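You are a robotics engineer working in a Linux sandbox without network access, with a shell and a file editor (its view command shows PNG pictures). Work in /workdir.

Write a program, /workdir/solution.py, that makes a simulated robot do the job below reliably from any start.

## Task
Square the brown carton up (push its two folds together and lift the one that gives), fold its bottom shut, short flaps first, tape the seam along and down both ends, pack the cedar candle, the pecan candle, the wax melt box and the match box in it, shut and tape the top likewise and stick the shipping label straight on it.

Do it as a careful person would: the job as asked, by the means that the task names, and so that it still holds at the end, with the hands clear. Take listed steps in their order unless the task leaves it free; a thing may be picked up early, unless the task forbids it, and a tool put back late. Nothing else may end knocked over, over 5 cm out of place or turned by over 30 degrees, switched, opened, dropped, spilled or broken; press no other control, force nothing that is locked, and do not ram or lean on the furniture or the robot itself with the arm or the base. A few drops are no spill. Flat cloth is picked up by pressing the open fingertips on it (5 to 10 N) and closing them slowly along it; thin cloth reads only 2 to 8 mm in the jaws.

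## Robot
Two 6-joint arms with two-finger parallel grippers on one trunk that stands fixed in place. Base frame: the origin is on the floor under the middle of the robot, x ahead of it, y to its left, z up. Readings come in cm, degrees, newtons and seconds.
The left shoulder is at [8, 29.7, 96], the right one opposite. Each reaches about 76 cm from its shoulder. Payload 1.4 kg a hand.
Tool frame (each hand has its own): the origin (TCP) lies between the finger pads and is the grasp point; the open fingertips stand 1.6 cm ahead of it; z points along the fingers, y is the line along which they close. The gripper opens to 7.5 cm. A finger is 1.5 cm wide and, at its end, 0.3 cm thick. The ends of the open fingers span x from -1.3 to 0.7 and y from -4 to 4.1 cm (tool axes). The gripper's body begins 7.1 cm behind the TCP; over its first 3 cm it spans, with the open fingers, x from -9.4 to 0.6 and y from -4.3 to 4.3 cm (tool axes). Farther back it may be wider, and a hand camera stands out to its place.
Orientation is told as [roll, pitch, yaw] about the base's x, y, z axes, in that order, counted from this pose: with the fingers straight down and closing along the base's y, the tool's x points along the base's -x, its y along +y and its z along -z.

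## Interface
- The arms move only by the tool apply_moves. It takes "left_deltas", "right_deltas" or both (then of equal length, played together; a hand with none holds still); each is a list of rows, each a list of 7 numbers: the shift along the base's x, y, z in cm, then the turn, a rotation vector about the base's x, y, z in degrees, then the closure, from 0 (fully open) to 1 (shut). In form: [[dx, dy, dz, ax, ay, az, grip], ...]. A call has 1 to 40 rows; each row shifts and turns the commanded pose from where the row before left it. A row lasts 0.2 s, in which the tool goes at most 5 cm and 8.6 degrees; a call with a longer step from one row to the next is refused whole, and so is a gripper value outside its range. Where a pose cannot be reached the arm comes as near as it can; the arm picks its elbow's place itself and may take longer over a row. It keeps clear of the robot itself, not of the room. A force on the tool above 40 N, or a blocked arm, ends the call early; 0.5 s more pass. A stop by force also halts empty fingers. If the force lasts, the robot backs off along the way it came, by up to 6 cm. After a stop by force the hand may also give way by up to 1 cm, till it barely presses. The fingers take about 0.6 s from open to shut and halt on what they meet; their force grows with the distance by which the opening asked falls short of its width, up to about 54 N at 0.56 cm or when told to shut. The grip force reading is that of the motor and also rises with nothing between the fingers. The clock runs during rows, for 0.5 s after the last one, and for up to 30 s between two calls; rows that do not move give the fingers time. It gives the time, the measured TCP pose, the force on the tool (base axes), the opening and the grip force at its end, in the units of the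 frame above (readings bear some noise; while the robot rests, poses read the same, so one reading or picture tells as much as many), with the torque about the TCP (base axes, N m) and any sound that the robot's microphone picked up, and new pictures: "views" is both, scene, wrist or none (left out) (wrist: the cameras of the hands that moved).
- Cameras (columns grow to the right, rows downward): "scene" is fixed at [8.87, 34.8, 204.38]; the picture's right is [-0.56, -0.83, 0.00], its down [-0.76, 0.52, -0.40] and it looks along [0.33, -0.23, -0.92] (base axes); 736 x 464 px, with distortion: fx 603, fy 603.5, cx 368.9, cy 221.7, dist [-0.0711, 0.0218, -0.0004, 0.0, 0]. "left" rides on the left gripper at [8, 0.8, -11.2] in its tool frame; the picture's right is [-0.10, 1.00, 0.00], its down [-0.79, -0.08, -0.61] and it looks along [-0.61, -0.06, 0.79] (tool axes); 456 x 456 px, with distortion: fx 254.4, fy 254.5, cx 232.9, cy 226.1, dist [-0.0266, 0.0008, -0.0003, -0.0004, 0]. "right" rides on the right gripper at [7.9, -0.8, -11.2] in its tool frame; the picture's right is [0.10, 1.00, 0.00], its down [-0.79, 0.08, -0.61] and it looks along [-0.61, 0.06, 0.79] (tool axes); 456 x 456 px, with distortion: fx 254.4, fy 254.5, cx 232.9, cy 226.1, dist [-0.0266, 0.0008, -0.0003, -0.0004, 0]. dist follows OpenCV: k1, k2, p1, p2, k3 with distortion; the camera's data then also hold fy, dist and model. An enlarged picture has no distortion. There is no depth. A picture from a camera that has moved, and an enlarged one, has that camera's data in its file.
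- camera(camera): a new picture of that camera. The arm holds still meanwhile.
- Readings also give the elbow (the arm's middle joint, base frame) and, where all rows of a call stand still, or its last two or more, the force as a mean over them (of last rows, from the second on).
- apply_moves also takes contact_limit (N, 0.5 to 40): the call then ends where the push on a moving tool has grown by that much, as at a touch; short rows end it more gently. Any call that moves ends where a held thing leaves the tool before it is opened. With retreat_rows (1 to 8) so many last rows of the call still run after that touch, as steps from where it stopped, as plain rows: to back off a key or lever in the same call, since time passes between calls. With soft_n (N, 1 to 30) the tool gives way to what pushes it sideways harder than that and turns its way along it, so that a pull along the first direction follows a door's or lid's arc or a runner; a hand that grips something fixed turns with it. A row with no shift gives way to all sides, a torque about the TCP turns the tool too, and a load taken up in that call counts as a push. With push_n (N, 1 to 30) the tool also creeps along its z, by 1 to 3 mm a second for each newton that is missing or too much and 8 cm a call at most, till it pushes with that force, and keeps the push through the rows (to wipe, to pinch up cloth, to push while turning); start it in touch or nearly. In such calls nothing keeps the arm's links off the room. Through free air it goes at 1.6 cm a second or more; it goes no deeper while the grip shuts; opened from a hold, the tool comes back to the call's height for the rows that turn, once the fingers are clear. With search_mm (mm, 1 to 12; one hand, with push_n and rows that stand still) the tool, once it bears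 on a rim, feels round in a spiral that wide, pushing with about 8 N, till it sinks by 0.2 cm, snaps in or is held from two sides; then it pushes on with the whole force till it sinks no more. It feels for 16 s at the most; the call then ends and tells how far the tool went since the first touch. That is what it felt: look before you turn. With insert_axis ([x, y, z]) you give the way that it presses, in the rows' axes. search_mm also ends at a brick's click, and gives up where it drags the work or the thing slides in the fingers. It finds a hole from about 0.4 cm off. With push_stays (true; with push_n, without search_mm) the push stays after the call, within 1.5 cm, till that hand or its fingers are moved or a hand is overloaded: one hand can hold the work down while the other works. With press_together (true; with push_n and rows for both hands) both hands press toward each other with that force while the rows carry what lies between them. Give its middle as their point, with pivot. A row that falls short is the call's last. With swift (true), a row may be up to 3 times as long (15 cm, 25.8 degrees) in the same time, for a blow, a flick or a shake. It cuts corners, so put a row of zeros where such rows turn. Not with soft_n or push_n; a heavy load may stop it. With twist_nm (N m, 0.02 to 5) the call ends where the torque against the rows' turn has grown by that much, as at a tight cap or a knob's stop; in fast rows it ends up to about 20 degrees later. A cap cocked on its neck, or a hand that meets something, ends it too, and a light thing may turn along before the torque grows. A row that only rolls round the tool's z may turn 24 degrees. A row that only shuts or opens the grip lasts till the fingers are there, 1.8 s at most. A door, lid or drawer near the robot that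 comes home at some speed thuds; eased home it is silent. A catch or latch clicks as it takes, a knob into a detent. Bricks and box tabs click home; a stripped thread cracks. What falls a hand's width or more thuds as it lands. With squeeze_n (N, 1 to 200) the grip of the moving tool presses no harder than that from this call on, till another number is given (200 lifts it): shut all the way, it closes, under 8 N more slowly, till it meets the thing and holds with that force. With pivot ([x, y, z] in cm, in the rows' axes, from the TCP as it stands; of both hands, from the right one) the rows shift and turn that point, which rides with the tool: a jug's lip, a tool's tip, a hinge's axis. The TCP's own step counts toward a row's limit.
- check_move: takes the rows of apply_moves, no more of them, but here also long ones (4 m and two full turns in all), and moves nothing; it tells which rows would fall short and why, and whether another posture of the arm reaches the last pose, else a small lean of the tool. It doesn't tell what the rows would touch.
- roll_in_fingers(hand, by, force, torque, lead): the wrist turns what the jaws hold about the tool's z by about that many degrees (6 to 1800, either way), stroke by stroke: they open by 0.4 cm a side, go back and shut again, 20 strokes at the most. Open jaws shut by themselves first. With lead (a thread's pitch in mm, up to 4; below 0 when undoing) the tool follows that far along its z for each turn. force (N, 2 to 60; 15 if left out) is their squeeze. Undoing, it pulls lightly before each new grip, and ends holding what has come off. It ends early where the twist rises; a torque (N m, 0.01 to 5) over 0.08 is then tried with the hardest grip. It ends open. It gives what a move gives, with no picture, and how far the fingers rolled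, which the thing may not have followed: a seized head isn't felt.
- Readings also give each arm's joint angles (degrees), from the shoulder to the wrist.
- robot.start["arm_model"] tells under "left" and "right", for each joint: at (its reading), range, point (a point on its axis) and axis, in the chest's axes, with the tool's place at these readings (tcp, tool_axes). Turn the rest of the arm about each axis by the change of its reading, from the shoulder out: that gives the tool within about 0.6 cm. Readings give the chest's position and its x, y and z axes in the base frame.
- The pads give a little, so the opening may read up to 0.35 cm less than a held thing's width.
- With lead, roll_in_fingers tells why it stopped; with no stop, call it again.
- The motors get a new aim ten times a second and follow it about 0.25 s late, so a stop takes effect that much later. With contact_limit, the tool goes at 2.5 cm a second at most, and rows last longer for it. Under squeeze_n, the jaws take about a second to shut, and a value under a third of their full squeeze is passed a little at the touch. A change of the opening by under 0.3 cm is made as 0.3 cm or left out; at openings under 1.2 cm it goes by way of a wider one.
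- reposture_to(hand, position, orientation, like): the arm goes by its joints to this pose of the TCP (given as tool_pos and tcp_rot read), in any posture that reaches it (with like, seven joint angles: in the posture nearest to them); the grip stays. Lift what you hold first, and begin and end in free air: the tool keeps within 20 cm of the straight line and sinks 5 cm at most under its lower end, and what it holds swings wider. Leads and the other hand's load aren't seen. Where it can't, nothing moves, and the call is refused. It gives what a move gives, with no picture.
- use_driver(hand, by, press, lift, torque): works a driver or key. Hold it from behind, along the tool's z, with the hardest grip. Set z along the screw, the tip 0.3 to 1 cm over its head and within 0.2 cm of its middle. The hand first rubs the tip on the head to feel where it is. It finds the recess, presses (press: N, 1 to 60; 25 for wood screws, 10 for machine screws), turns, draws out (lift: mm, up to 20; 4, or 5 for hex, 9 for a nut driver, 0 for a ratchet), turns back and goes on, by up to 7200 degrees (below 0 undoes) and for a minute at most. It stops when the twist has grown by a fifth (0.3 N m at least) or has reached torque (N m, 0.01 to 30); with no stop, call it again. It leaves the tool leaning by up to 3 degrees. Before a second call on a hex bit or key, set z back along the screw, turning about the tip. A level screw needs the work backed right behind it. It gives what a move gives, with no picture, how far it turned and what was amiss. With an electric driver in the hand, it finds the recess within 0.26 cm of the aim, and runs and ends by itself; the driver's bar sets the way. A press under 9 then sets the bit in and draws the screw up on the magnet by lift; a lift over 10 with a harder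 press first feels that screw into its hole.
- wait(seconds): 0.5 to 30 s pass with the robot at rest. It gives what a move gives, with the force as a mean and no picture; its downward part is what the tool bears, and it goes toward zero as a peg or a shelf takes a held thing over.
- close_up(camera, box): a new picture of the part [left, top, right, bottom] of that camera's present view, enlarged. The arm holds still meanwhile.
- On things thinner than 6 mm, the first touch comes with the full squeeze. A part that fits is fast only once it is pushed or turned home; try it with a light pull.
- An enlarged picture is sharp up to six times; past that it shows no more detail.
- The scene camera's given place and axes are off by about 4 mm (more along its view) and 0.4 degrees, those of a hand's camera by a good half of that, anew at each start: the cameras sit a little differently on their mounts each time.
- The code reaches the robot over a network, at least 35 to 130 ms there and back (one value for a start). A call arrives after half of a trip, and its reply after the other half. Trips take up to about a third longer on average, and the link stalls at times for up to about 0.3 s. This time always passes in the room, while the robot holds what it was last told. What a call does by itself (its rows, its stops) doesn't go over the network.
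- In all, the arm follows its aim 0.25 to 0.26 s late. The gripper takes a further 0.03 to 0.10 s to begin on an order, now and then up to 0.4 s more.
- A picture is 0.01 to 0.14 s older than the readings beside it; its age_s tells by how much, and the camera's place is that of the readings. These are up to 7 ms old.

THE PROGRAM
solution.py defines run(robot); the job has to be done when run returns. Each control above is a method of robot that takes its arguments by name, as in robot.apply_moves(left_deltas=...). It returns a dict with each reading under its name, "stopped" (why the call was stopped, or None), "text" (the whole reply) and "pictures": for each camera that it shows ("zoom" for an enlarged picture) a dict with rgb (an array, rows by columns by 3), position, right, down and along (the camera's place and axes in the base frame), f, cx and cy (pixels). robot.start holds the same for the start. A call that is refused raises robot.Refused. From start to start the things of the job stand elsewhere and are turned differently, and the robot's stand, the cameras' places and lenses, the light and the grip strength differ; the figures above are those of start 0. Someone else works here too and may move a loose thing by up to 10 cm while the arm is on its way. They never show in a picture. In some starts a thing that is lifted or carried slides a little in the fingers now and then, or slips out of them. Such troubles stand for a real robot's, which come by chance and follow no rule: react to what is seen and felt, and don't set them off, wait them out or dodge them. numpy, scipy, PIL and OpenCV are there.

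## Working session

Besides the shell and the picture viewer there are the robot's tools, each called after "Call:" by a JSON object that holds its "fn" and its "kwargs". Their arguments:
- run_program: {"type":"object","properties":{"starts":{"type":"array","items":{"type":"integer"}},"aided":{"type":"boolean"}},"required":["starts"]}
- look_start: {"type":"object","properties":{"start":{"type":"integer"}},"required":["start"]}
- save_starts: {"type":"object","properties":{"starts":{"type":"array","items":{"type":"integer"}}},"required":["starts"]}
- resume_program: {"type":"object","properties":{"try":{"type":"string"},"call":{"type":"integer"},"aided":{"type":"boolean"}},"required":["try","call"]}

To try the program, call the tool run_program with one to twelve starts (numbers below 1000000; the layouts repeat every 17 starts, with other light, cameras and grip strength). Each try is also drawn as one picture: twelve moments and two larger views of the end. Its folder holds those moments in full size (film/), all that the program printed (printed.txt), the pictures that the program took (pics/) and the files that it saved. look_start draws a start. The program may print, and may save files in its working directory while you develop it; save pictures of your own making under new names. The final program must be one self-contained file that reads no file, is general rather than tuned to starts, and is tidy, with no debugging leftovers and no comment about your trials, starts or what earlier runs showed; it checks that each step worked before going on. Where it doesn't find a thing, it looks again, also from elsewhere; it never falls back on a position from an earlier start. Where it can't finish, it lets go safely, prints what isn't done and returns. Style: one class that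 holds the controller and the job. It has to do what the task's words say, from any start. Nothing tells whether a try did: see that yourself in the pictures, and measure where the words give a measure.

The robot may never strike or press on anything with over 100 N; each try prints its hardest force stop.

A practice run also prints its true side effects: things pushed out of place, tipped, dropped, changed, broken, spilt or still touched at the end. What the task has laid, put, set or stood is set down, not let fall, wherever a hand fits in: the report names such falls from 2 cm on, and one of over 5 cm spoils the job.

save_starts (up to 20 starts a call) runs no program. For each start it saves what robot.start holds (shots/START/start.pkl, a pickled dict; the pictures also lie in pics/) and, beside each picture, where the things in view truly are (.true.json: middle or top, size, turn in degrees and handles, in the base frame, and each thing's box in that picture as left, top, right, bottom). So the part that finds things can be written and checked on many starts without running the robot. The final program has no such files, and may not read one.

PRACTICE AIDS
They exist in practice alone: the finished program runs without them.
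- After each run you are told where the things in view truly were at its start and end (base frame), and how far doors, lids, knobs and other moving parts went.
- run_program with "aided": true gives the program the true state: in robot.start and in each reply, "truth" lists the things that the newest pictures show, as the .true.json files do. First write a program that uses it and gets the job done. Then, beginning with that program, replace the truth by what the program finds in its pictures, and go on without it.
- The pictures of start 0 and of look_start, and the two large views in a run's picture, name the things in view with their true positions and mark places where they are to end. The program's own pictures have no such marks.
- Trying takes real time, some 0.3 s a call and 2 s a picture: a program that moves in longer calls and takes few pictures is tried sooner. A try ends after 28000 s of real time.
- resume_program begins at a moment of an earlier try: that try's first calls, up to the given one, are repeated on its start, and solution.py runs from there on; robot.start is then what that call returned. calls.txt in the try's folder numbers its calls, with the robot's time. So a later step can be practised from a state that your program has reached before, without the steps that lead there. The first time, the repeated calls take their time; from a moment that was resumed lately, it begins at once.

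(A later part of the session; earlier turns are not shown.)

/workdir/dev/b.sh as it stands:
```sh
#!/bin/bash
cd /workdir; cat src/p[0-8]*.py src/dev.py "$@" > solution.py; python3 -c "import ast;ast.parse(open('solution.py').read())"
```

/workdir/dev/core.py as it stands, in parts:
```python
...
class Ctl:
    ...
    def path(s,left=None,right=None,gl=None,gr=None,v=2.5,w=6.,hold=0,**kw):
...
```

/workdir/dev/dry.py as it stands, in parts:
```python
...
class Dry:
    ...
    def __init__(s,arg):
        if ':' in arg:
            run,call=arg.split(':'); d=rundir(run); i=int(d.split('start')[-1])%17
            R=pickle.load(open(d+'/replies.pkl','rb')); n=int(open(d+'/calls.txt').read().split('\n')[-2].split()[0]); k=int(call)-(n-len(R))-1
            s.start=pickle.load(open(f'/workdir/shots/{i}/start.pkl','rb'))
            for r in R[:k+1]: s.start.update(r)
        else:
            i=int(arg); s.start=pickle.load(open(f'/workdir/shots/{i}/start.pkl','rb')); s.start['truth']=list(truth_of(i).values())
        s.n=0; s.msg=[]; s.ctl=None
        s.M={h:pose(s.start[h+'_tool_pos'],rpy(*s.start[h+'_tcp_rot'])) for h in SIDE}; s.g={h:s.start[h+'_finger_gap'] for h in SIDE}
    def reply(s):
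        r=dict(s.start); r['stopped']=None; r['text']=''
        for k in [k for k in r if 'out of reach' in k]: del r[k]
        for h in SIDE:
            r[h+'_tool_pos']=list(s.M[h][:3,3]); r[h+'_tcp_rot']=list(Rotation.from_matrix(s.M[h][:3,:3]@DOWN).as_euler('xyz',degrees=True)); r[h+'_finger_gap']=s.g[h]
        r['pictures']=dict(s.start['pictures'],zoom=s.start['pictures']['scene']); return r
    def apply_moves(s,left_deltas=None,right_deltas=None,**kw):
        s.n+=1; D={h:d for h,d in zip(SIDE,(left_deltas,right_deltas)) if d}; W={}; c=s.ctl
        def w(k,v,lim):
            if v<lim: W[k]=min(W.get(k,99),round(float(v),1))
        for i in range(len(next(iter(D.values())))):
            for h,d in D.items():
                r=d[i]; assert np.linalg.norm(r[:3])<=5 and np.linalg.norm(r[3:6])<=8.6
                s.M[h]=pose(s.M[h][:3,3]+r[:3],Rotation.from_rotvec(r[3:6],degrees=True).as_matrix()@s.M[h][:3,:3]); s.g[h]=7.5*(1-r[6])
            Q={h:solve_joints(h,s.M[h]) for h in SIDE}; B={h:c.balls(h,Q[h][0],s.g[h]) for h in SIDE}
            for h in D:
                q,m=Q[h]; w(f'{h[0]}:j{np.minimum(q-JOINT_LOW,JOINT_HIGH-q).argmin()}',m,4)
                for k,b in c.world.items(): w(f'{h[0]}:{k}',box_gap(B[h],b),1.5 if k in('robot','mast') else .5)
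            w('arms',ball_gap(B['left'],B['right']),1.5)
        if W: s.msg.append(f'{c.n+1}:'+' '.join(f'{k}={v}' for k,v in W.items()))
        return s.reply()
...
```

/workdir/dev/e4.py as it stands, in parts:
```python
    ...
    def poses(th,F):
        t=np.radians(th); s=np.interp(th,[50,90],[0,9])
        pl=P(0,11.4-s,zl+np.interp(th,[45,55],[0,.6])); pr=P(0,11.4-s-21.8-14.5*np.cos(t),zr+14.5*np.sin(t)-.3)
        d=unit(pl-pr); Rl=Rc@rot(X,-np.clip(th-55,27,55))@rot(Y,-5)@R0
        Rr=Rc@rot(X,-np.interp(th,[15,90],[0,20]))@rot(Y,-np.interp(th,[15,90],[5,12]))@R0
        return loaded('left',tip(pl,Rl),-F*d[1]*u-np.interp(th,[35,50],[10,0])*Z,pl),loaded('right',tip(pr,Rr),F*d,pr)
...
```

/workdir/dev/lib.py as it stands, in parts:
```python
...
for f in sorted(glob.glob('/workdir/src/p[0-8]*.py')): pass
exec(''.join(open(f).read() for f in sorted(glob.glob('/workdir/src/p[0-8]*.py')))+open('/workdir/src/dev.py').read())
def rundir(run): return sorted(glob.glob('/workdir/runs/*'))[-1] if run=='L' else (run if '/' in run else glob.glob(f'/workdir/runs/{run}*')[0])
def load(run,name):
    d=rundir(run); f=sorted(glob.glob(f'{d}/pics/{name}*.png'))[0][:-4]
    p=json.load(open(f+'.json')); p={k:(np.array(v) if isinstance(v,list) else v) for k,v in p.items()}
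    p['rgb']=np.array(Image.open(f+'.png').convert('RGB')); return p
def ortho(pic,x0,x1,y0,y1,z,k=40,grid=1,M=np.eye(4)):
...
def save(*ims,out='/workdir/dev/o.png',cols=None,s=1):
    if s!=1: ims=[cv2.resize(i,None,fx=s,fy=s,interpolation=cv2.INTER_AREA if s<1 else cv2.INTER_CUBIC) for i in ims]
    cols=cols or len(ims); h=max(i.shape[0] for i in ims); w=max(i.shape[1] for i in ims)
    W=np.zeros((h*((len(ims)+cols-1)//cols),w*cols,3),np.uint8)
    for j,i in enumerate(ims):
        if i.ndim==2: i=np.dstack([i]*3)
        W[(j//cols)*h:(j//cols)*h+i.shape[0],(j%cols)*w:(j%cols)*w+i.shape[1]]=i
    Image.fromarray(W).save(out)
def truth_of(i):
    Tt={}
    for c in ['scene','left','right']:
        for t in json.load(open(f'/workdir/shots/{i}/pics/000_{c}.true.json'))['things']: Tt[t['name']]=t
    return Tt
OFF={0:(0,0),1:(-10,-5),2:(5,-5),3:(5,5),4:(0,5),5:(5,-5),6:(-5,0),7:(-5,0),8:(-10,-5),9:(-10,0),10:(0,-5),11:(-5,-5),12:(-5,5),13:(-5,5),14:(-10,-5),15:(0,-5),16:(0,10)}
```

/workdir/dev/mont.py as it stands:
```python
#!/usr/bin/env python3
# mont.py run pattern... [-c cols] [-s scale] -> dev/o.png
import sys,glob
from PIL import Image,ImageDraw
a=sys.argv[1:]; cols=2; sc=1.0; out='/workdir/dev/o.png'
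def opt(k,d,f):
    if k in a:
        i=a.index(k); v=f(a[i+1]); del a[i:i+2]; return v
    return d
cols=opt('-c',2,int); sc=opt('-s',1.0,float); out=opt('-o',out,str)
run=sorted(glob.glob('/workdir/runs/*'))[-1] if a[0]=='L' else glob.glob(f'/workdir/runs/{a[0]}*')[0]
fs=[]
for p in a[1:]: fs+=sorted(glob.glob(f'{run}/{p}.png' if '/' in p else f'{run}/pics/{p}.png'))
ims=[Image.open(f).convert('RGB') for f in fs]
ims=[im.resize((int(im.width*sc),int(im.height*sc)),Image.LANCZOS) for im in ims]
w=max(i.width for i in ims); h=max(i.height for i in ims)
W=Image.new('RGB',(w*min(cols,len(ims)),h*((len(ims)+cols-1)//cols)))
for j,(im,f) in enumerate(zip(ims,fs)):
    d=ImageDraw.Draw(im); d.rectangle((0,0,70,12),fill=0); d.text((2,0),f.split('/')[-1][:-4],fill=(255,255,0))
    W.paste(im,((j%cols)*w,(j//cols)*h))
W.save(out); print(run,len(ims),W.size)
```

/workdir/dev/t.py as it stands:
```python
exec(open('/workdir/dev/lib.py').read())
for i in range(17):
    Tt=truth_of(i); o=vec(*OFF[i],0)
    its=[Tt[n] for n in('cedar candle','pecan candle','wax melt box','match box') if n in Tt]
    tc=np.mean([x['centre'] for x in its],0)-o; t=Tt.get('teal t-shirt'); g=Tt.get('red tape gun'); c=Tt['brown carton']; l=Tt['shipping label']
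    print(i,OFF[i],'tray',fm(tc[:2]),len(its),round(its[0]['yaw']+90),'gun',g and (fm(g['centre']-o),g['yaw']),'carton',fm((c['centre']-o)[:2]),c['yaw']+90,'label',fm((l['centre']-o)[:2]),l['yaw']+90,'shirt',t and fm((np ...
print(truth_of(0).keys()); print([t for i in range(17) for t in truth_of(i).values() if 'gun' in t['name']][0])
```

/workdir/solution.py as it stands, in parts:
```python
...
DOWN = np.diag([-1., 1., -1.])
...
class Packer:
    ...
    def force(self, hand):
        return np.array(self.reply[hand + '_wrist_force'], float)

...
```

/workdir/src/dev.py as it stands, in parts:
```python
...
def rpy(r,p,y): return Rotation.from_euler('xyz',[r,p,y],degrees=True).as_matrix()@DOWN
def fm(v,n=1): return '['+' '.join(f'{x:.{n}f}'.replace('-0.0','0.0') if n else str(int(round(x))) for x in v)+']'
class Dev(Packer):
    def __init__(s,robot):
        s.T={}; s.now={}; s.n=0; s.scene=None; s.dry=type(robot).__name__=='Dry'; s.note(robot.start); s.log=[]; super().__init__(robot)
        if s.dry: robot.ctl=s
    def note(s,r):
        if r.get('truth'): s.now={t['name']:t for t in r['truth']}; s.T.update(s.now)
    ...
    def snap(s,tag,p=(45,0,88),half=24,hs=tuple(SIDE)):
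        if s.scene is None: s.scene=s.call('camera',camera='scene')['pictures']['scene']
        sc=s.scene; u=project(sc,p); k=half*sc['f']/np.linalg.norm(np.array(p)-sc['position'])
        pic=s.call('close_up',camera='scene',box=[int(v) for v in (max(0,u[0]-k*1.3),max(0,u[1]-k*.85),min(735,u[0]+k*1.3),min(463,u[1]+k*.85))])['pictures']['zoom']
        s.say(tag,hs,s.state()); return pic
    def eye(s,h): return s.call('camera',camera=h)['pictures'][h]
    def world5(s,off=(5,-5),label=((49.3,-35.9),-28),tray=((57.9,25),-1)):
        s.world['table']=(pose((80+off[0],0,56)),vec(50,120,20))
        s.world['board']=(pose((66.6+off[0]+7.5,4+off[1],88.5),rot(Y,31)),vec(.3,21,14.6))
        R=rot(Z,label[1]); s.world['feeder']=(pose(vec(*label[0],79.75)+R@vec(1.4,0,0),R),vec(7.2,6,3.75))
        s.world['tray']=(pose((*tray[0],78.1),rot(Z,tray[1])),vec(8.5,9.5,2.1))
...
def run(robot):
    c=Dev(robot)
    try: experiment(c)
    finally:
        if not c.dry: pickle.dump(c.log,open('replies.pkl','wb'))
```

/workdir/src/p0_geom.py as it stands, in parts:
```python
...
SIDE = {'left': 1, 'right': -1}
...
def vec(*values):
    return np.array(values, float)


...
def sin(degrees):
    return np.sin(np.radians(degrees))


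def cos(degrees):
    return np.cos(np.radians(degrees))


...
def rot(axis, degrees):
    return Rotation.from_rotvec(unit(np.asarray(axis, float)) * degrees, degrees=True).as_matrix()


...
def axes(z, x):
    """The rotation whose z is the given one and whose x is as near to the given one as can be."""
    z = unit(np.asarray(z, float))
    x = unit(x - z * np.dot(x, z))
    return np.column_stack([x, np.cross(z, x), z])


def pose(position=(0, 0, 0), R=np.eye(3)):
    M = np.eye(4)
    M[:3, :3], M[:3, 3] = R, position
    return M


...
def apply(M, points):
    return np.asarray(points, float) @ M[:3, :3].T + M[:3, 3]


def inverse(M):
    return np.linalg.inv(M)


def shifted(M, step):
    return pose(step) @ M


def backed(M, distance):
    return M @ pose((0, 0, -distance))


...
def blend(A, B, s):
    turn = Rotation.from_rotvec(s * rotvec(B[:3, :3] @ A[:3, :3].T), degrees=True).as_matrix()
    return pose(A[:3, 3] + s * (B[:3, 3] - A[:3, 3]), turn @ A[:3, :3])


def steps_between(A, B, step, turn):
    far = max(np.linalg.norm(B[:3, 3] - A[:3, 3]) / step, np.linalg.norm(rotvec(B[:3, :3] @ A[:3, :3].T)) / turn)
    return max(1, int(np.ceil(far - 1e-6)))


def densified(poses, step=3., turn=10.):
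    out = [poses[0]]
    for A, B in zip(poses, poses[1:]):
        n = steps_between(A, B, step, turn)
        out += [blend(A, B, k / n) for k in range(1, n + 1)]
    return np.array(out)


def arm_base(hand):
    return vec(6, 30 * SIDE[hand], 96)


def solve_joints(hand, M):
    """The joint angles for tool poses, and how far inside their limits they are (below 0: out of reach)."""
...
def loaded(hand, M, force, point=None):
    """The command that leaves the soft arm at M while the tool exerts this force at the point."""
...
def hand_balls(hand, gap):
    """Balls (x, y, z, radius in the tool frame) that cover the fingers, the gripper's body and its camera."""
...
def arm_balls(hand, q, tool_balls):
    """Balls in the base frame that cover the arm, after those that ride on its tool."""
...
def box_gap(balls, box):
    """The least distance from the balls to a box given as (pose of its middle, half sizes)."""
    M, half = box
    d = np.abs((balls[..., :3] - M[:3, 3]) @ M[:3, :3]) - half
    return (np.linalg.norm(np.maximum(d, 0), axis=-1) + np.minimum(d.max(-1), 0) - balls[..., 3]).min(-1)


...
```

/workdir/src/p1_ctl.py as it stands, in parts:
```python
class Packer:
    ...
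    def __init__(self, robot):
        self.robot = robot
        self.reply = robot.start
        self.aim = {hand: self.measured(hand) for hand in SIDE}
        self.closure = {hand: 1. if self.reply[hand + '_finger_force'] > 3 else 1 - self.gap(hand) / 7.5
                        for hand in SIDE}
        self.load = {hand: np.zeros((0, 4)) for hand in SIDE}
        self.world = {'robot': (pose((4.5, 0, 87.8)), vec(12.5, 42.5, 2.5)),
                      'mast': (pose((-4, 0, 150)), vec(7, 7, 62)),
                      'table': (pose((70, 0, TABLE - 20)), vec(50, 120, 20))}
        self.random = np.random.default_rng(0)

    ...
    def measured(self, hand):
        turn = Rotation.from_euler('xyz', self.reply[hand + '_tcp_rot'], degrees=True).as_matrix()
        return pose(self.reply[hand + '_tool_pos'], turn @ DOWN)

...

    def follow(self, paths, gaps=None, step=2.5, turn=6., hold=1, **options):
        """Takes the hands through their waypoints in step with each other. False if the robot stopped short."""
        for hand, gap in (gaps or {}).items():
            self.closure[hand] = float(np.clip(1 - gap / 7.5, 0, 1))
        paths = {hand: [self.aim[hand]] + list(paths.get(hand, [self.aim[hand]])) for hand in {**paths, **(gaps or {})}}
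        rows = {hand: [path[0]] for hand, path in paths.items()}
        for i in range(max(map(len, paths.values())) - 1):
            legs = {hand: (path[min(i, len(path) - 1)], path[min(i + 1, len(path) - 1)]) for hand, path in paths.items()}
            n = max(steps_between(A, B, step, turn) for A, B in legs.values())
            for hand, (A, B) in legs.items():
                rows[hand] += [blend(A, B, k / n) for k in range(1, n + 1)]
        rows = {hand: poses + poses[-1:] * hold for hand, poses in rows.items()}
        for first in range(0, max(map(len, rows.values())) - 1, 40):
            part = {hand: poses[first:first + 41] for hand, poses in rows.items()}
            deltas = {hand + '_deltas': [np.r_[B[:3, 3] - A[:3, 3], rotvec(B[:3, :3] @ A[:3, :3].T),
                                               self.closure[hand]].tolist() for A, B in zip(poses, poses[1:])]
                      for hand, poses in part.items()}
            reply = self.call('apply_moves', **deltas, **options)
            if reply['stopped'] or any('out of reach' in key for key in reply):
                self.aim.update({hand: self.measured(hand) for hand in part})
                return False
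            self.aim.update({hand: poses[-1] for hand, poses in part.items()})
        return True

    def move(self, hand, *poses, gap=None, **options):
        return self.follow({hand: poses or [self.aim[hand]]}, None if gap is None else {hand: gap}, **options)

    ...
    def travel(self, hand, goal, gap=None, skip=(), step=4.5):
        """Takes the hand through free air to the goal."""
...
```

```bash
cd /workdir; sed -i "s/c=Tt\['brown carton'\]/c=Tt.get('brown carton',dict(centre=o,yaw=0))/" dev/t.py; python3 dev/t.py | cut -c1-200
```

```text
0 (0, 0) tray [53.6 30.0] 4 0 gun None carton [46.5 7.2] 0.0 label [50.9 -29.5] 0.0 shirt None
1 (-10, -5) tray [53.6 30.0] 4 0 gun None carton [46.5 7.2] 0.0 label [50.9 -29.5] 0.0 shirt None
2 (5, -5) tray [54.2 30.7] 4 1 gun ('[48.8 49.3 78.9]', 1.0) carton [47.1 8.2] -12.0 label [49.4 -24.1] -5.0 shirt [53 74 34 77 35 67 51 58]
3 (5, 5) tray [53.6 30.9] 4 0 gun None carton [0.0 0.0] 90 label [48.7 -28.6] -13.0 shirt [53 74 34 77 35 67 51 58]
4 (0, 5) tray [53.6 30.0] 4 0 gun ('[47.0 49.2 78.9]', 1.0) carton [0.0 0.0] 90 label [48.6 -29.2] 5.0 shirt [53 74 34 77 35 67 51 58]
5 (5, -5) tray [53.0 30.0] 4 -1 gun None carton [41.2 8.0] -2.0 label [44.3 -30.9] -28.0 shirt [53 74 34 77 35 67 51 58]
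6 (-5, 0) tray [51.2 29.9] 4 -1 gun None carton [42.3 6.3] 3.0 label [50.6 -27.3] 30.0 shirt None
7 (-5, 0) tray [53.6 30.0] 4 0 gun None carton [43.0 6.0] 18.0 label [45.5 -33.5] 13.0 shirt [53 74 34 77 35 67 51 58]
8 (-10, -5) tray [44.8 28.1] 4 79 gun ('[50.5 47.6 78.9]', 1.0) carton [49.0 4.8] -7.0 label [44.3 -30.1] -19.0 shirt None
9 (-10, 0) tray [51.5 30.0] 4 -1 gun None carton [46.5 6.6] -12.0 label [49.3 -30.5] -26.0 shirt None
10 (0, -5) tray [55.5 31.1] 4 261 gun ('[54.9 50.6 78.9]', 7.0) carton [0.0 0.0] 90 label [50.9 -24.9] 3.0 shirt None
11 (-5, -5) tray [54.1 30.2] 4 4 gun ('[50.7 48.5 78.9]', 0.0) carton [44.1 5.1] 9.0 label [46.3 -28.6] 28.0 shirt None
12 (-5, 5) tray [52.0 31.4] 4 253 gun None carton [48.2 5.8] 11.0 label [52.6 -28.4] 22.0 shirt None
13 (-5, 5) tray [51.3 31.8] 4 8 gun ('[49.7 50.5 78.9]', -1.0) carton [43.5 3.9] 9.0 label [49.9 -31.5] 15.0 shirt None
14 (-10, -5) tray [44.7 29.2] 4 172 gun ('[48.8 48.7 78.9]', 4.0) carton [47.9 5.7] 4.0 label [44.1 -28.3] -4.0 shirt None
15 (0, -5) tray [45.2 31.2] 4 178 gun None carton [42.7 6.0] 24.0 label [46.9 -29.2] 9.0 shirt [53 74 34 77 35 67 51 58]
16 (0, 10) tray [53.6 30.0] 4 0 gun None carton [46.5 7.2] 0.0 label [50.9 -29.5] 0.0 shirt None
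dict_keys(['brown carton', 'cedar candle', 'brown carton inside', 'pecan candle', 'wax melt box', 'match box', 'shipping label', 'brown carton back bottom flap', 'brown carton front bottom flap', 'bro
{'name': 'red tape gun', 'centre': [53.8, 44.3, 78.9], 'size': [30.7, 12.5, 5.8], 'yaw': 1.0, 'tilt': 0, 'foot_top_z': [76.0, 81.8], 'handles': [[44.5, 42.4, 78.9]], 'box': [416, 285, 471, 360]}
```

```bash
cd /workdir; cat > dev/t.py <<'EOF'
exec(open('/workdir/dev/lib.py').read())
PL=(pose((4.5,0,87.8)),vec(12.5,42.5,2.5))
def chk(M):
    P=densified([M,shifted(M,6*Z)]); q,m=solve_joints('left',P); b=arm_balls('left',q,hand_balls('left',4))
    return min(m.min(),4*box_gap(b,PL).min())
G1=lambda phi:pose((-3.5,0,0),axes(vec(sin(phi),0,-cos(phi)),-X)); G2=lambda phi:pose((-1.5,0,0),axes(vec(sin(phi),0,-cos(phi)),X))
for hx,hy,psi in ((34,53,-22),(34,54,-28),(34,55,-34),(36,55,-34),(33,52,-30)):
    print(hx,hy,psi)
    for o in sorted(set(OFF.values())):
        H=pose((hx+o[0],hy+o[1],78.9),rot(Z,psi)); H0=pose((47.6+o[0],46.8+o[1],78.9))
        print('   ',o,[round(chk(H0@G1(p))) for p in (0,15,30)],[round(chk(H@G1(p))) for p in (0,15,30)],[round(chk(H@G2(p))) for p in (15,25)],end='')
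        if o[1]>=0 and o in((-5,0),(0,0),(0,10),(5,5)): print()
ims=[]
for i in (10,8,13,2):
    p=pickle.load(open(f'shots/{i}/start.pkl','rb'))['pictures']['scene']
    ims.append(ortho(p,25,70,30,80,77,k=9,grid=5,M=pose((*OFF[i],0))))
save(*ims,cols=2)
EOF
python3 dev/t.py
```

```text
34 53 -22
    (-10, -5) [26, 15, 7] [12, 11, 11] [12, 11]    (-10, 0) [32, 23, 18] [30, 30, 28] [30, 31]    (-5, -5) [34, 35, 27] [29, 25, 22] [18, 19]    (-5, 0) [32, 40, 33] [40, 39, 38] [23, 28]
    (-5, 5) [28, 47, 46] [37, 40, 33] [27, 31]    (0, -5) [27, 49, 47] [39, 42, 38] [9, 13]    (0, 0) [24, 46, 51] [37, 44, 47] [15, 18]
    (0, 5) [19, 42, 59] [33, 39, 41] [19, 23]    (0, 10) [12, 37, 56] [28, 33, 36] [23, 26]
    (5, -5) [16, 43, 59] [35, 47, 50] [2, 5]    (5, 5) [-12, 35, 54] [28, 37, 44] [13, 16]
34 54 -28
    (-10, -5) [26, 15, 7] [17, 17, 17] [17, 17]    (-10, 0) [32, 23, 18] [34, 30, 21] [36, 37]    (-5, -5) [34, 35, 27] [31, 28, 26] [25, 26]    (-5, 0) [32, 40, 33] [40, 38, 30] [30, 35]
    (-5, 5) [28, 47, 46] [36, 33, 26] [33, 38]    (0, -5) [27, 49, 47] [39, 45, 42] [17, 21]    (0, 0) [24, 46, 51] [36, 41, 38] [22, 26]
    (0, 5) [19, 42, 59] [32, 36, 33] [26, 30]    (0, 10) [12, 37, 56] [27, 29, 29] [30, 32]
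    (5, -5) [16, 43, 59] [35, 44, 52] [10, 13]    (5, 5) [-12, 35, 54] [27, 33, 38] [20, 23]
34 55 -34
    (-10, -5) [26, 15, 7] [21, 21, 18] [22, 23]    (-10, 0) [32, 23, 18] [31, 23, 13] [40, 37]    (-5, -5) [34, 35, 27] [34, 32, 28] [32, 32]    (-5, 0) [32, 40, 33] [38, 31, 22] [37, 40]
    (-5, 5) [28, 47, 46] [33, 26, 18] [35, 33]    (0, -5) [27, 49, 47] [39, 43, 36] [24, 29]    (0, 0) [24, 46, 51] [36, 37, 30] [29, 34]
    (0, 5) [19, 42, 59] [31, 32, 25] [33, 33]    (0, 10) [12, 37, 56] [26, 25, 22] [26, 24]
    (5, -5) [16, 43, 59] [34, 41, 43] [18, 21]    (5, 5) [-12, 35, 54] [26, 29, 31] [27, 31]
36 55 -34
    (-10, -5) [26, 15, 7] [25, 26, 22] [25, 26]    (-10, 0) [32, 23, 18] [34, 26, 17] [40, 38]    (-5, -5) [34, 35, 27] [40, 38, 31] [29, 34]    (-5, 0) [32, 40, 33] [38, 33, 26] [34, 38]
    (-5, 5) [28, 47, 46] [34, 29, 21] [34, 33]    (0, -5) [27, 49, 47] [37, 42, 39] [22, 26]    (0, 0) [24, 46, 51] [34, 37, 33] [27, 31]
    (0, 5) [19, 42, 59] [29, 31, 28] [31, 33]    (0, 10) [12, 37, 56] [23, 23, 21] [25, 24]
    (5, -5) [16, 43, 59] [32, 40, 45] [15, 19]    (5, 5) [-12, 35, 54] [23, 27, 30] [25, 28]
33 52 -30
    (-10, -5) [26, 15, 7] [8, 8, 8] [8, 9]    (-10, 0) [32, 23, 18] [25, 26, 18] [28, 29]    (-5, -5) [34, 35, 27] [24, 20, 19] [19, 18]    (-5, 0) [32, 40, 33] [36, 35, 28] [32, 35]
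    (-5, 5) [28, 47, 46] [38, 31, 23] [36, 39]    (0, -5) [27, 49, 47] [41, 38, 35] [18, 23]    (0, 0) [24, 46, 51] [38, 43, 37] [24, 28]
    (0, 5) [19, 42, 59] [35, 38, 31] [28, 33]    (0, 10) [12, 37, 56] [30, 32, 27] [32, 33]
    (5, -5) [16, 43, 59] [37, 45, 51] [11, 14]    (5, 5) [-12, 35, 54] [30, 36, 38] [22, 25]
```

View /workdir/dev/o.png

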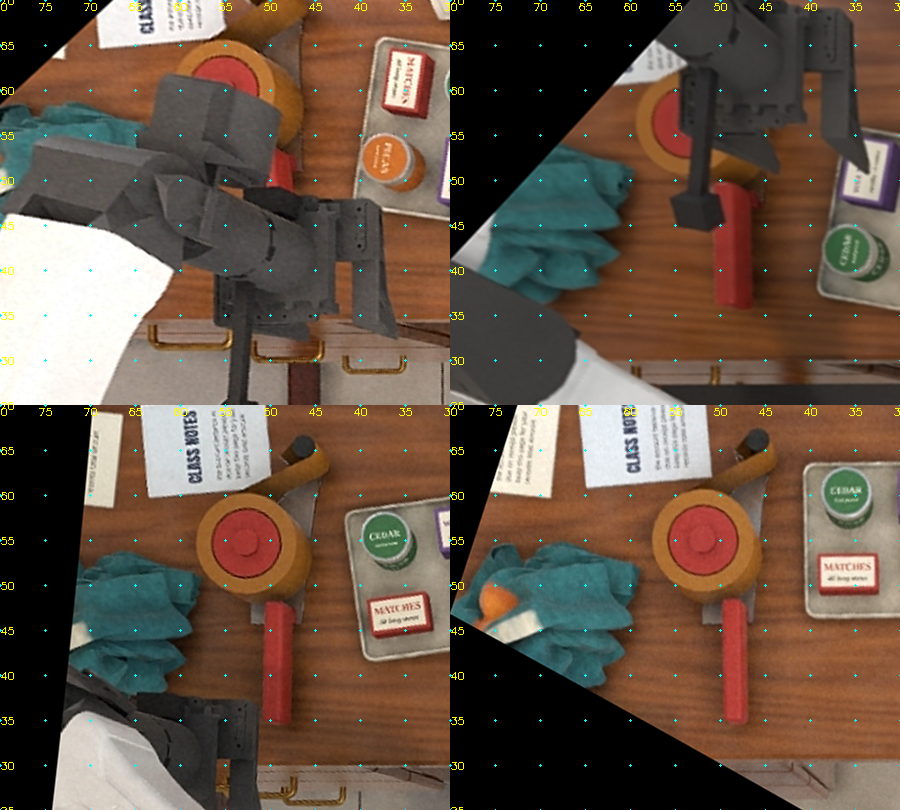

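```bash
cd /workdir; cat >> src/dev.py <<'EOF'
ROLLER=vec(16.55,-3.3,0)
def G1(phi=12,x=-3.5): return pose((x,0,0),axes(vec(sin(phi),0,-cos(phi)),-X))
def G2(phi=22,x=-1.5): return pose((x,0,0),axes(vec(sin(phi),0,-cos(phi)),X))
def gunH(c):
    g=c.T['red tape gun']; R=rot(Z,g['yaw']); return pose(vec(*g['centre'])+R@vec(-2.4,-1.7,0),R)
def gunat(C,s,h,g):
    R=np.column_stack([vec(sin(g),0,-cos(g)),vec(-cos(g),0,-sin(g)),vec(0,1,0)])
    return C@pose(vec(s,0,h)-R@ROLLER,R)
EOF
cat > dev/e9.py <<'EOF'
def experiment(c):
    c.world5(); c.world['carton']=(pose((46,-4,76.6)),vec(12.4,18,.7))
    c.world['shirt']=(pose((50,65,80)),vec(9,10,5))
    c.travel('right',pose((25,-35,98),rpy(0,-10,0)))
    H=pose((52.6,41.8,78.9))
    c.travel('left',backed(H@G1(),12),gap=4.5); c.eye('left')
    if not c.dry: H=gunH(c)
    print(c.T.get('red tape gun'))
    P=(48,44,80)
    c.move('left',backed(H@G1(),5),H@G1(),step=1.5); c.snap('at',P,16,['left']); c.eye('left')
    c.move('left',gap=0,hold=3); c.snap('grip',P,16,['left'])
    c.move('left',shifted(H@G1(),4*Z),step=1,hold=3); c.snap('lift',P,16,['left']); c.eye('left'); print(c.now.get('red tape gun'))
    H2=pose((39,48,78.9),rot(Z,-30))
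    c.move('left',shifted(H2@G1(),4*Z),step=1.5,turn=3); c.move('left',H2@G1(),step=1); c.snap('down',P,16,['left'])
    c.move('left',gap=4.5,hold=3); c.move('left',backed(H2@G1(),10)); c.eye('left'); c.snap('rel',P,16,['left'])
    if not c.dry: H2=gunH(c)
    c.world['gun']=(H2@pose((2.4,1.7,0)),vec(15.4,6.3,2.9))
    c.travel('left',backed(H2@G2(),10),gap=4.5); c.eye('left'); del c.world['gun']
    c.move('left',H2@G2(),step=1.5); c.snap('at2',P,16,['left']); c.eye('left')
    c.move('left',gap=0,hold=3); c.snap('grip',P,16,['left'])
    c.move('left',shifted(H2@G2(),vec(0,-2,14)),step=1.5,hold=3); c.snap('lift',(48,44,90),20,['left']); c.eye('left'); print(c.now.get('red tape gun'))
    pts=[(x,0,0,1.8) for x in (-12,-9,-6,-3)]+[(6.15,2.7,0,5.6),(2,0,0,3.5),(12,-1.5,0,3.3),(16,-3,1.6,1.6),(16,-3,-1.6,1.6)]
    c.load['left']=np.array([[*apply(inverse(G2()),p[:3]),p[3]] for p in pts])
    C=pose((50,-3,77.2),rot(Z,70))
    c.travel('left',gunat(C,-8,10,0)@G2()); c.move('left',hold=3); c.snap('over',(48,-10,95),24,['left']); c.eye('left'); print(c.now.get('red tape gun'))
EOF
dev/b.sh dev/e9.py; dev/dry.py 5
```

```text
clear (33 calls)
```

Call:
{"fn": "run_program", "kwargs": {"starts": [5], "aided": true}}

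```text
start 5: the program ran to its end; ended at 40 s after 33 calls; force stops 0; side effects: order gun is still touched; picture: runs/021_start5/film.png
truly, at the start (base frame, cm): brown carton middle [46.2, 3.0, 76.2], turned -92.0 degrees; cedar candle middle [62.0, 29.4, 78.3], turned -91.0 degrees; brown carton inside top [41.7, 3.2, 83.6], turned -92.0 degrees; pecan candle middle [54.0, 20.6, 78.3], turned -91.0 degrees; wax melt box middle [62.0, 20.4, 77.8], turned -91.0 degrees; match box middle [54.0, 29.7, 77.5], turned -91.0 degrees; shipping label middle [49.3, -35.9, 83.5], turned -118.0 degrees; brown carton back bottom flap middle [36.8, -11.1, 77.1], turned to 0.0 degrees (shut 90.0, open 0.0); brown carton back wall middle [45.6, -11.5, 77.1], turned to 178.0 degrees (shut 90.0, open 0.0); brown carton front bottom flap middle [37.5, 3.4, 76.2], turned to 0.0 degrees (shut 90.0, open 0.0); brown carton left bottom flap middle [38.0, 6.6, 76.8], turned to 0.0 degrees (shut 90.0, open 0.0); brown carton left wall middle [46.3, 6.3, 76.8], turned to 2.0 degrees (shut 90.0, open 0.0); brown carton back top flap middle [54.3, -11.8, 77.1], turned to 0.0 degrees (shut 90.0, open 0.0); brown carton front top flap middle [55.0, 2.6, 76.2], turned to 0.0 degrees (shut 90.0, open 0.0); brown carton left top flap middle [54.7, 5.9, 76.8], turned to 0.0 degrees (shut 90.0, open 0.0); teal t-shirt middle [49.1, 63.9, 79.1], its own corners (two of the hem, then the upper outer ends) [[45.9, 62.8, 76.9], [48.5, 62.2, 76.1], [54.9, 55.3, 76.1], [46.4, 73.9, 76.2]], the middle of its top edge [53.4, 65.6, 76.2], 21% lying open
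truly, at the end (base frame, cm): brown carton middle [46.2, 3.0, 76.2], turned -92.0 degrees; cedar candle middle [61.9, 29.3, 78.3], turned -90.0 degrees; brown carton inside top [41.7, 3.2, 83.6], turned -92.0 degrees; pecan candle middle [54.0, 20.4, 78.3], turned -91.0 degrees; wax melt box middle [62.0, 20.3, 77.8], turned -90.0 degrees; match box middle [53.9, 29.5, 77.5], turned -90.0 degrees; shipping label middle [49.3, -35.9, 83.5], turned -118.0 degrees; red tape gun middle [44.9, -13.8, 96.3], turned 100.0 degrees; brown carton back wall middle [45.6, -11.5, 77.1], turned to 178.0 degrees (shut 90.0, open 0.0); brown carton right wall middle [45.4, -14.7, 76.4], turned to 2.0 degrees (shut 90.0, open 0.0); brown carton back bottom flap middle [36.8, -11.1, 77.1], turned to 0.0 degrees (shut 90.0, open 0.0); brown carton back top flap middle [54.3, -11.8, 77.1], turned to 0.0 degrees (shut 90.0, open 0.0); brown carton right bottom flap middle [37.1, -14.4, 76.4], turned to -0.0 degrees (shut 90.0, open 0.0); brown carton front bottom flap middle [37.5, 3.4, 76.2], turned to 0.0 degrees (shut 90.0, open 0.0); brown carton left wall middle [46.3, 6.3, 76.8], turned to 2.0 degrees (shut 90.0, open 0.0); brown carton front top flap middle [55.0, 2.6, 76.2], turned to 0.0 degrees (shut 90.0, open 0.0)
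truly, parts that move: brown carton back bottom flap turns from 90 (shut) to 0 (open) degrees: 0 at the start, 0 to 0 on the way, 0 at the end; brown carton back wall turns from 90 (shut) to 0 (open) degrees: 178 at the start, 178 to 178 on the way, 178 at the end; brown carton front bottom flap turns from 90 (shut) to 0 (open) degrees: 0 at the start, 0 to 0 on the way, 0 at the end; brown carton left bottom flap turns from 90 (shut) to 0 (open) degrees: 0 at the start, 0 to 0 on the way, 0 at the end; brown carton left wall turns from 90 (shut) to 0 (open) degrees: 2 at the start, 2 to 2 on the way, 2 at the end; brown carton back top flap turns from 90 (shut) to 0 (open) degrees: 0 at the start, 0 to 0 on the way, 0 at the end; brown carton front top flap turns from 90 (shut) to 0 (open) degrees: 0 at the start, 0 to 0 on the way, 0 at the end; brown carton left top flap turns from 90 (shut) to 0 (open) degrees: 0 at the start, 0 to 0 on the way, 0 at the end
{'name': 'red tape gun', 'centre': [53.2, 45.5, 78.9], 'size': [30.7, 12.5, 5.8], 'yaw': -4.0, 'tilt': 0, 'foot_top_z': [76.0, 81.8], 'handles': [[43.8, 44.4, 78.9]]}
#6 at |l [47.8 44.5 78.1] F[0 0 2] g4.5 w=2 K[45.9 -4.2 76.8] x88/-0.00 z[1.00 0.04 0.00] gun[53.2 45.5 78.9]y-4t0
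#9 grip |l [47.7 44.5 78.0] F[-3 0 1] g2.2 w=2 K[45.9 -4.2 76.8] x88/-0.00 z[1.00 0.04 0.00] gun[53.2 45.7 78.9]y-5t0
#11 lift |l [46.3 43.8 79.2] F[2 1 -4] g2.2 w=2 K[45.9 -4.2 76.8] x88/-0.00 z[1.00 0.04 0.00] gun[51.8 45.1 79.6]y-5t4
{'name': 'red tape gun', 'centre': [51.8, 45.1, 79.6], 'size': [30.7, 12.5, 5.8], 'yaw': -5.0, 'tilt': 4, 'foot_top_z': [75.5, 83.6], 'handles': [[42.3, 44.2, 80.2]]}
solution.py:387: UserWarning: Optimal rotation is not uniquely or poorly defined for the given sets of vectors.
  R=Rotation.align_vectors(b-b.mean(0),a-a.mean(0))[0].as_matrix()
#15 down |l [36.3 49.5 78.0] F[1 0 4] g2.2 w=2 K[45.2 -18.9 77.4] x-93/0.00 z[1.00 0.06 0.00] gun[41.9 47.8 78.9]y-32t0
#19 rel |l [34.0 50.5 86.4] F[0 -1 0] g4.5 w=2 K[45.9 -4.2 76.6] x87/-0.03 z[1.00 0.05 0.00] gun[41.9 47.8 78.9]y-32t0
#23 at2 |l [38.1 48.3 77.9] F[-1 1 1] g4.5 w=2 K[45.9 -4.2 76.8] x87/-0.00 z[1.00 0.04 0.00] gun[41.9 47.8 78.9]y-32t0
#26 grip |l [38.2 48.2 77.9] F[-1 1 2] g2.2 w=2 K[45.9 -4.2 76.8] x87/-0.00 z[1.00 0.04 0.00] gun[41.8 47.4 79.0]y-33t1
#28 lift |l [36.6 45.8 89.5] F[0 0 -6] g2.2 w=2 K[45.9 -4.1 76.8] x88/-0.00 z[1.00 0.04 0.00] gun[40.2 45.2 90.1]y-34t4
{'name': 'red tape gun', 'centre': [40.2, 45.2, 90.1], 'size': [30.7, 12.5, 5.8], 'yaw': -34.0, 'tilt': 4, 'foot_top_z': [85.9, 94.2], 'handles': [[31.5, 48.9, 90.8]]}
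#32 over |l [46.5 -13.1 100.9] F[-2 3 -5] g2.2 w=2 K[45.9 -4.3 76.7] x88/-0.01 z[1.00 0.04 0.00] gun[44.9 -13.8 96.3]y100t86
{'name': 'red tape gun', 'centre': [44.9, -13.8, 96.3], 'size': [30.7, 12.5, 5.8], 'yaw': 100.0, 'tilt': 86, 'foot_top_z': [80.2, 112.3], 'handles': [[45.8, -13.4, 105.7]]}
```

```bash
cd /workdir; ls runs/021*/pics | grep png | tr '\n' ' '; dev/mont.py 021 '0[0-9][0-9]_left' -c 4 -s 0.6
```

```text
000_left.png 000_right.png 000_scene.png 003_left.png 006_scene.png 007_zoom.png 008_left.png 010_zoom.png 012_zoom.png 013_left.png 017_zoom.png 021_left.png 022_zoom.png 025_left.png 027_zoom.png 028_left.png 030_zoom.png 033_zoom.png 034_left.png 038_zoom.png 039_left.png /workdir/runs/021_start5 9 (1092, 819)
```

View /workdir/dev/o.png

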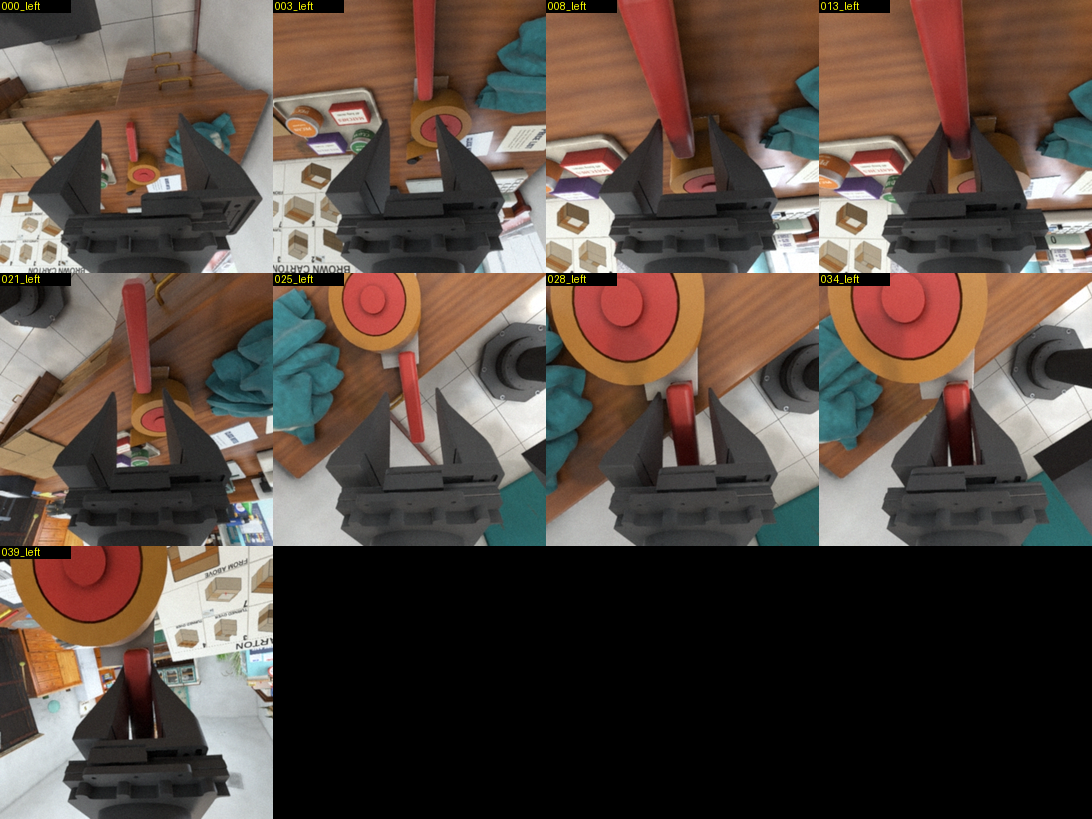

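```bash
cd /workdir; python3 - <<'EOF'
s=open('/workdir/src/p1_ctl.py').read()
s=s.replace("""        self.closure = {""","""        self.sent = dict(self.aim)
        self.weight = {hand: (0., np.zeros(3)) for hand in SIDE}
        self.closure = {""")
s=s.replace("""        rows = {hand: poses + poses[-1:] * hold for hand, poses in rows.items()}
""","""        for hand, poses in rows.items():
            self.aim[hand] = poses[-1]
            bearing = [self.sent[hand]] + [self.bearing(hand, M) for M in poses[1:]]
            rows[hand] = bearing + bearing[-1:] * hold
""")
s=s.replace("""                self.aim.update({hand: self.measured(hand) for hand in part})
                return False
            self.aim.update({hand: poses[-1] for hand, poses in part.items()})
""","""                for hand in part:
                    self.aim[hand] = self.sent[hand] = self.measured(hand)
                return False
            self.sent.update({hand: poses[-1] for hand, poses in part.items()})
""")
s=s.replace("""    def follow(""","""    def bearing(self, hand, M):
        \"\"\"The command that keeps the hand at M under the weight of what it holds.\"\"\"
        weight, centre = self.weight[hand]
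        return loaded(hand, M, weight * Z, apply(M, centre)) if weight else M

    def follow(""")
open('/workdir/src/p1_ctl.py','w').write(s)
EOF
grep -n "stop" runs/01[0-9]*/printed.txt | head -3; python3 - <<'EOF'
import pickle
R=pickle.load(open('/workdir/runs/021_start5/replies.pkl','rb'))
print([k for k in R[-3] if k!='truth'])
for i in (9,26,30): print({k:v for k,v in R[i].items() if k.startswith('left') })
EOF
```

```text
['stopped', 't', 'left_tool_pos', 'left_tcp_rot', 'left_wrist_force', 'left_mean force', 'left_wrist_torque', 'left_finger_gap', 'left_finger_force', 'left_joint angles', 'left_elbow', 'right_tool_pos', 'right_tcp_rot', 'right_wrist_force', 'right_mean force', 'right_wrist_torque', 'right_finger_gap', 'right_finger_force', 'right_joint angles', 'right_elbow', "left joints allow a turn about the tool's z of", 'chest position', 'chest axes']
{'left_tool_pos': [46.02, 43.84, 80.81], 'left_tcp_rot': [-1.6, -8.8, -3.3], 'left_wrist_force': [1.5, 1.1, -4.3], 'left_mean force': [1.87, 1.15, -4.76], 'left_wrist_torque': [-0.14, 0.08, 0.09], 'left_finger_gap': 2.18, 'left_finger_force': 50.8, 'left_joint angles': [-18.8, 43.2, 0.0, 83.9, 45.3, 85.2, -21.9], 'left_elbow': [24.99, 36.51, 115.21], "left joints allow a turn about the tool's z of": [90.0, -140.0]}
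{'left_tool_pos': [36.22, 46.14, 91.01], 'left_tcp_rot': [3.1, 18.3, 149.4], 'left_wrist_force': [0.1, -0.4, -6.4], 'left_mean force': [-0.58, 0.09, -5.4], 'left_wrist_torque': [0.05, 0.24, 0.0], 'left_finger_gap': 2.18, 'left_finger_force': 50.6, 'left_joint angles': [-43.9, 12.1, 0.0, 112.6, 53.4, 71.5, 105.3], 'left_elbow': [11.4, 35.2, 121.81], "left joints allow a turn about the tool's z of": [230.0, -10.0]}
{'left_tool_pos': [45.14, -12.64, 101.62], 'left_tcp_rot': [6.4, -61.6, -26.8], 'left_wrist_force': [-1.7, 3.4, -5.2], 'left_mean force': [-1.88, 2.96, -4.9], 'left_wrist_torque': [0.0, 0.01, -0.01], 'left_finger_gap': 2.18, 'left_finger_force': 51.3, 'left_joint angles': [54.9, 31.7, 0.0, 74.5, 17.2, 120.7, 15.1], 'left_elbow': [15.1, 17.0, 118.5], "left joints allow a turn about the tool's z of": [130.0, -100.0]}
```

```bash
cd /workdir; python3 - <<'EOF'
s=open('/workdir/src/dev.py').read()
s=s.replace("        if s.dry: robot.ctl=s\n","""        s.marks={}
        if 'STATE' in globals():
            import base64,zlib; s.__dict__.update(pickle.loads(zlib.decompress(base64.b85decode(STATE))))
        if s.dry: robot.ctl=s
    def mark(s,name):
        st={k:v for k,v in s.__dict__.items() if k not in('robot','log','marks','dry','scene')}
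        st['reply']={k:v for k,v in s.reply.items() if k not in('pictures','text')}
        s.marks[name]=pickle.dumps(st); print(f'@{name}={s.n}',end=' ')
""")
s=s.replace("pickle.dump(c.log,open('replies.pkl','wb'))","pickle.dump(c.log,open('replies.pkl','wb')); pickle.dump(c.marks,open('marks.pkl','wb'))")
s+='''def view(hand,target,az,down,dist):
    d=vec(cos(az)*cos(down+13),sin(az)*cos(down+13),-sin(down+13)); R=axes(d,-Z+vec(-cos(az),-sin(az),0))
    return pose(vec(*target)-dist*(R@vec(-.22,0,.975))-R@vec(8,.8*SIDE[hand],-11.2),R)
def gunballs(G):
    pts=[(x,0,0,1.8) for x in (-12,-9,-6,-3)]+[(6.15,2.7,0,5.6),(2,0,0,3.5),(12,-1.5,0,3.3),(16,-3,1.6,1.6),(16,-3,-1.6,1.6)]
    return np.array([[*apply(inverse(G),p[:3]),p[3]] for p in pts])
'''
open('/workdir/src/dev.py','w').write(s)
s=open('/workdir/dev/dry.py').read()
a=s.index("        if ':' in arg:"); b=s.index("        s.n=0; s.msg=[]")
s=s[:a]+"""        i=int(arg)%17; s.start=pickle.load(open(f'/workdir/shots/{i}/start.pkl','rb')); s.start['truth']=list(truth_of(i).values())
        if 'STATE' in ns:
            import base64,zlib; st=pickle.loads(zlib.decompress(base64.b85decode(ns['STATE']))); s.start.update(st['reply']); s.start['truth']=list(st['now'].values())
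"""+s[b:]
s=s.replace("for h in SIDE}\n    def reply","for h in SIDE}\n        if 'STATE' in ns: s.M=dict(st['sent'])\n    def reply")
s=s.replace("Q={h:solve_joints(h,s.M[h]) for h in SIDE}","Q={h:solve_joints(h,s.sag(h)) for h in SIDE}")
s=s.replace("    def reply(s):","""    def sag(s,h):
        w,p=s.ctl.weight[h]; return loaded(h,s.M[h],-w*Z,apply(s.M[h],p)) if w else s.M[h]
    def reply(s):""")
s=s.replace("r[h+'_tool_pos']=list(s.M[h][:3,3]); r[h+'_tcp_rot']=list(Rotation.from_matrix(s.M[h][:3,:3]@DOWN)","M=s.sag(h); r[h+'_tool_pos']=list(M[:3,3]); r[h+'_tcp_rot']=list(Rotation.from_matrix(M[:3,:3]@DOWN)")
open('/workdir/dev/dry.py','w').write(s)
EOF
cat > dev/b.sh <<'EOF'
#!/bin/bash
# b.sh experiment.py [RUN:mark]
cd /workdir; cat src/p[0-8]*.py src/dev.py "$1" > solution.py
if [ -n "$2" ]; then python3 - "$2" >> solution.py <<'PY'
import sys,glob,pickle,zlib,base64
r,m=sys.argv[1].split(':'); d=sorted(glob.glob('/workdir/runs/*'))[-1] if r=='L' else glob.glob(f'/workdir/runs/{r}*')[0]
b=pickle.load(open(d+'/marks.pkl','rb'))[m]; print('STATE=',base64.b85encode(zlib.compress(b)))
print('resume',d.split('/')[-1],pickle.loads(b)['n'],file=sys.stderr)
PY
fi
python3 -c "import ast;ast.parse(open('solution.py').read())"
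EOF
cat > dev/e10.py <<'EOF'
def experiment(c):
    c.n=33; c.world5(); c.world['carton']=(pose((46,-4,76.6)),vec(12.4,18,.7))
    C=pose((50,-3,77.2),rot(Z,70)); G=G2()
    c.aim['left']=c.sent['left']=gunat(C,-8,10,0)@G; c.closure['left']=1
    if c.dry: c.robot.M['left']=c.sent['left']; c.robot.M['right']=c.sent['right']=c.aim['right']=pose((25,-35,98),rpy(0,-10,0))
    c.load['left']=gunballs(G); c.weight['left']=(5.,apply(inverse(G),vec(4,1,0)))
    def at(s,h,g,F=(0,0)):
        M=gunat(C,s,h,g); return loaded('left',M@G,C[:3,0]*F[0]-Z*F[1],apply(M,ROLLER))
    def rep(tag):
        r=apply(inverse(C)@c.measured('left')@inverse(G),ROLLER); c.snap(tag,(49,-3,80),13,[]); pic=c.eye('right')
        g=c.now.get('red tape gun') or c.T.get('red tape gun')
        print('   roller',fm(r),'F',fm(C[:3,:3].T@c.force('left')),[ (n,{k:v for k,v in t.items() if k not in('name','box')}) for n,t in c.now.items() if 'tape' in n and 'gun' not in n])
    c.move('left',at(-8,5,0),hold=3)
    c.travel('right',view('right',(50,-5,78),70,25,27),gap=7.5); rep('over'); c.mark('over')
    c.move('left',at(-8,1.2,0),step=.7,hold=2); rep('touch')
    c.move('left',at(-8,1.2,0,(0,6)),step=.7,hold=2); rep('press')
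    for s in (-4,2,8):
        c.move('left',at(s,1.2,0,(0,6)),step=.7,hold=2); rep(f's{s}')
    c.mark('laid')
    c.move('left',at(8,1.2,20,(0,6)),step=.7,turn=3,hold=2); rep('g20')
    c.move('left',at(9,4,20),step=.7,turn=3,hold=2); rep('up')
    c.move('left',at(9,4,45),step=.7,turn=3,hold=2); rep('g45')
EOF
dev/b.sh dev/e10.py; dev/dry.py 5
```

```text
clear (1 calls)Traceback (most recent call last):
  File "/workdir/dev/dry.py", line 43, in <module>
    with contextlib.redirect_stdout(sys.stdout if '-v' in sys.argv else io.StringIO()): ns['run'](d)
                                                                                        ~~~~~~~~~^^^
  File "<string>", line 435, in run
  File "<string>", line 464, in experiment
  File "<string>", line 315, in move
  File "<string>", line 306, in follow
  File "<string>", line 392, in call
  File "<string>", line 261, in call
  File "/workdir/dev/dry.py", line 28, in apply_moves
    r=d[i]; assert np.linalg.norm(r[:3])<=5 and np.linalg.norm(r[3:6])<=8.6
                   ^^^^^^^^^^^^^^^^^^^^^^^^^^^^^^^^^^^^^^^^^^^^^^^^^^^^^^^^
AssertionError
```

```bash
cd /workdir; python3 - <<'EOF'
s=open('/workdir/src/p1_ctl.py').read()
a=s.index("        paths = {hand: [self.aim[hand]]"); b=s.index("        for first in range(0")
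s=s[:a]+"""        paths = {hand: [self.aim[hand], *paths.get(hand, [self.aim[hand]])] for hand in {**paths, **(gaps or {})}}
        rows = in_step(paths, step, turn)
        self.aim.update({hand: poses[-1] for hand, poses in rows.items()})
        rows = {hand: [self.sent[hand]] + [self.bearing(hand, M) for M in poses[1:]] for hand, poses in rows.items()}
        rows = in_step(rows, min(1.5 * step, 4.9), min(1.5 * turn, 8.5))
        rows = {hand: poses + poses[-1:] * hold for hand, poses in rows.items()}
"""+s[b:]
open('/workdir/src/p1_ctl.py','w').write(s)
s=open('/workdir/src/p0_geom.py').read()
s=s.replace("def arm_base(hand):",'''def in_step(paths, step, turn):
    """Cuts the hands' paths into equally many short steps, so that they reach their waypoints together."""
    rows = {hand: [path[0]] for hand, path in paths.items()}
    for i in range(max(map(len, paths.values())) - 1):
        legs = {hand: (path[min(i, len(path) - 1)], path[min(i + 1, len(path) - 1)]) for hand, path in paths.items()}
        n = max(steps_between(A, B, step, turn) for A, B in legs.values())
        for hand, (A, B) in legs.items():
            rows[hand] += [blend(A, B, k / n) for k in range(1, n + 1)]
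    return rows


def arm_base(hand):''')
open('/workdir/src/p0_geom.py','w').write(s)
EOF
dev/b.sh dev/e10.py; dev/dry.py 5
```

```text
35:arms=-2.1 | 39:arms=-2.0 l:carton=-0.3 | 42:l:table=-4.0 l:carton=-2.9 arms=-2.6 | 45:l:table=-4.0 l:carton=-2.9 arms=-1.3 | 48:l:table=-4.1 l:carton=-3.0 arms=0.2 | 51:l:table=-4.3 l:carton=-3.1 | 54:l:table=-4.3 l:carton=-3.3 | 57:l:table=-2.9 l:carton=-2.5 | 60:arms=-2.3 (29 calls)
```

```bash
cd /workdir; sed -i "s/view('right',(50,-5,78),70,25,27)/view('right',(50,-5,78),95,25,35)/" dev/e10.py; dev/b.sh dev/e10.py; dev/dry.py 5
```

```text
35:r:j3=0.2 arms=0.6 | 39:arms=0.6 l:carton=-0.3 | 42:l:table=-4.0 l:carton=-2.9 | 45:l:table=-4.0 l:carton=-2.9 | 48:l:table=-4.1 l:carton=-3.0 | 51:l:table=-4.3 l:carton=-3.1 | 54:l:table=-4.3 l:carton=-3.3 | 57:l:table=-2.9 l:carton=-2.5 (29 calls)
```

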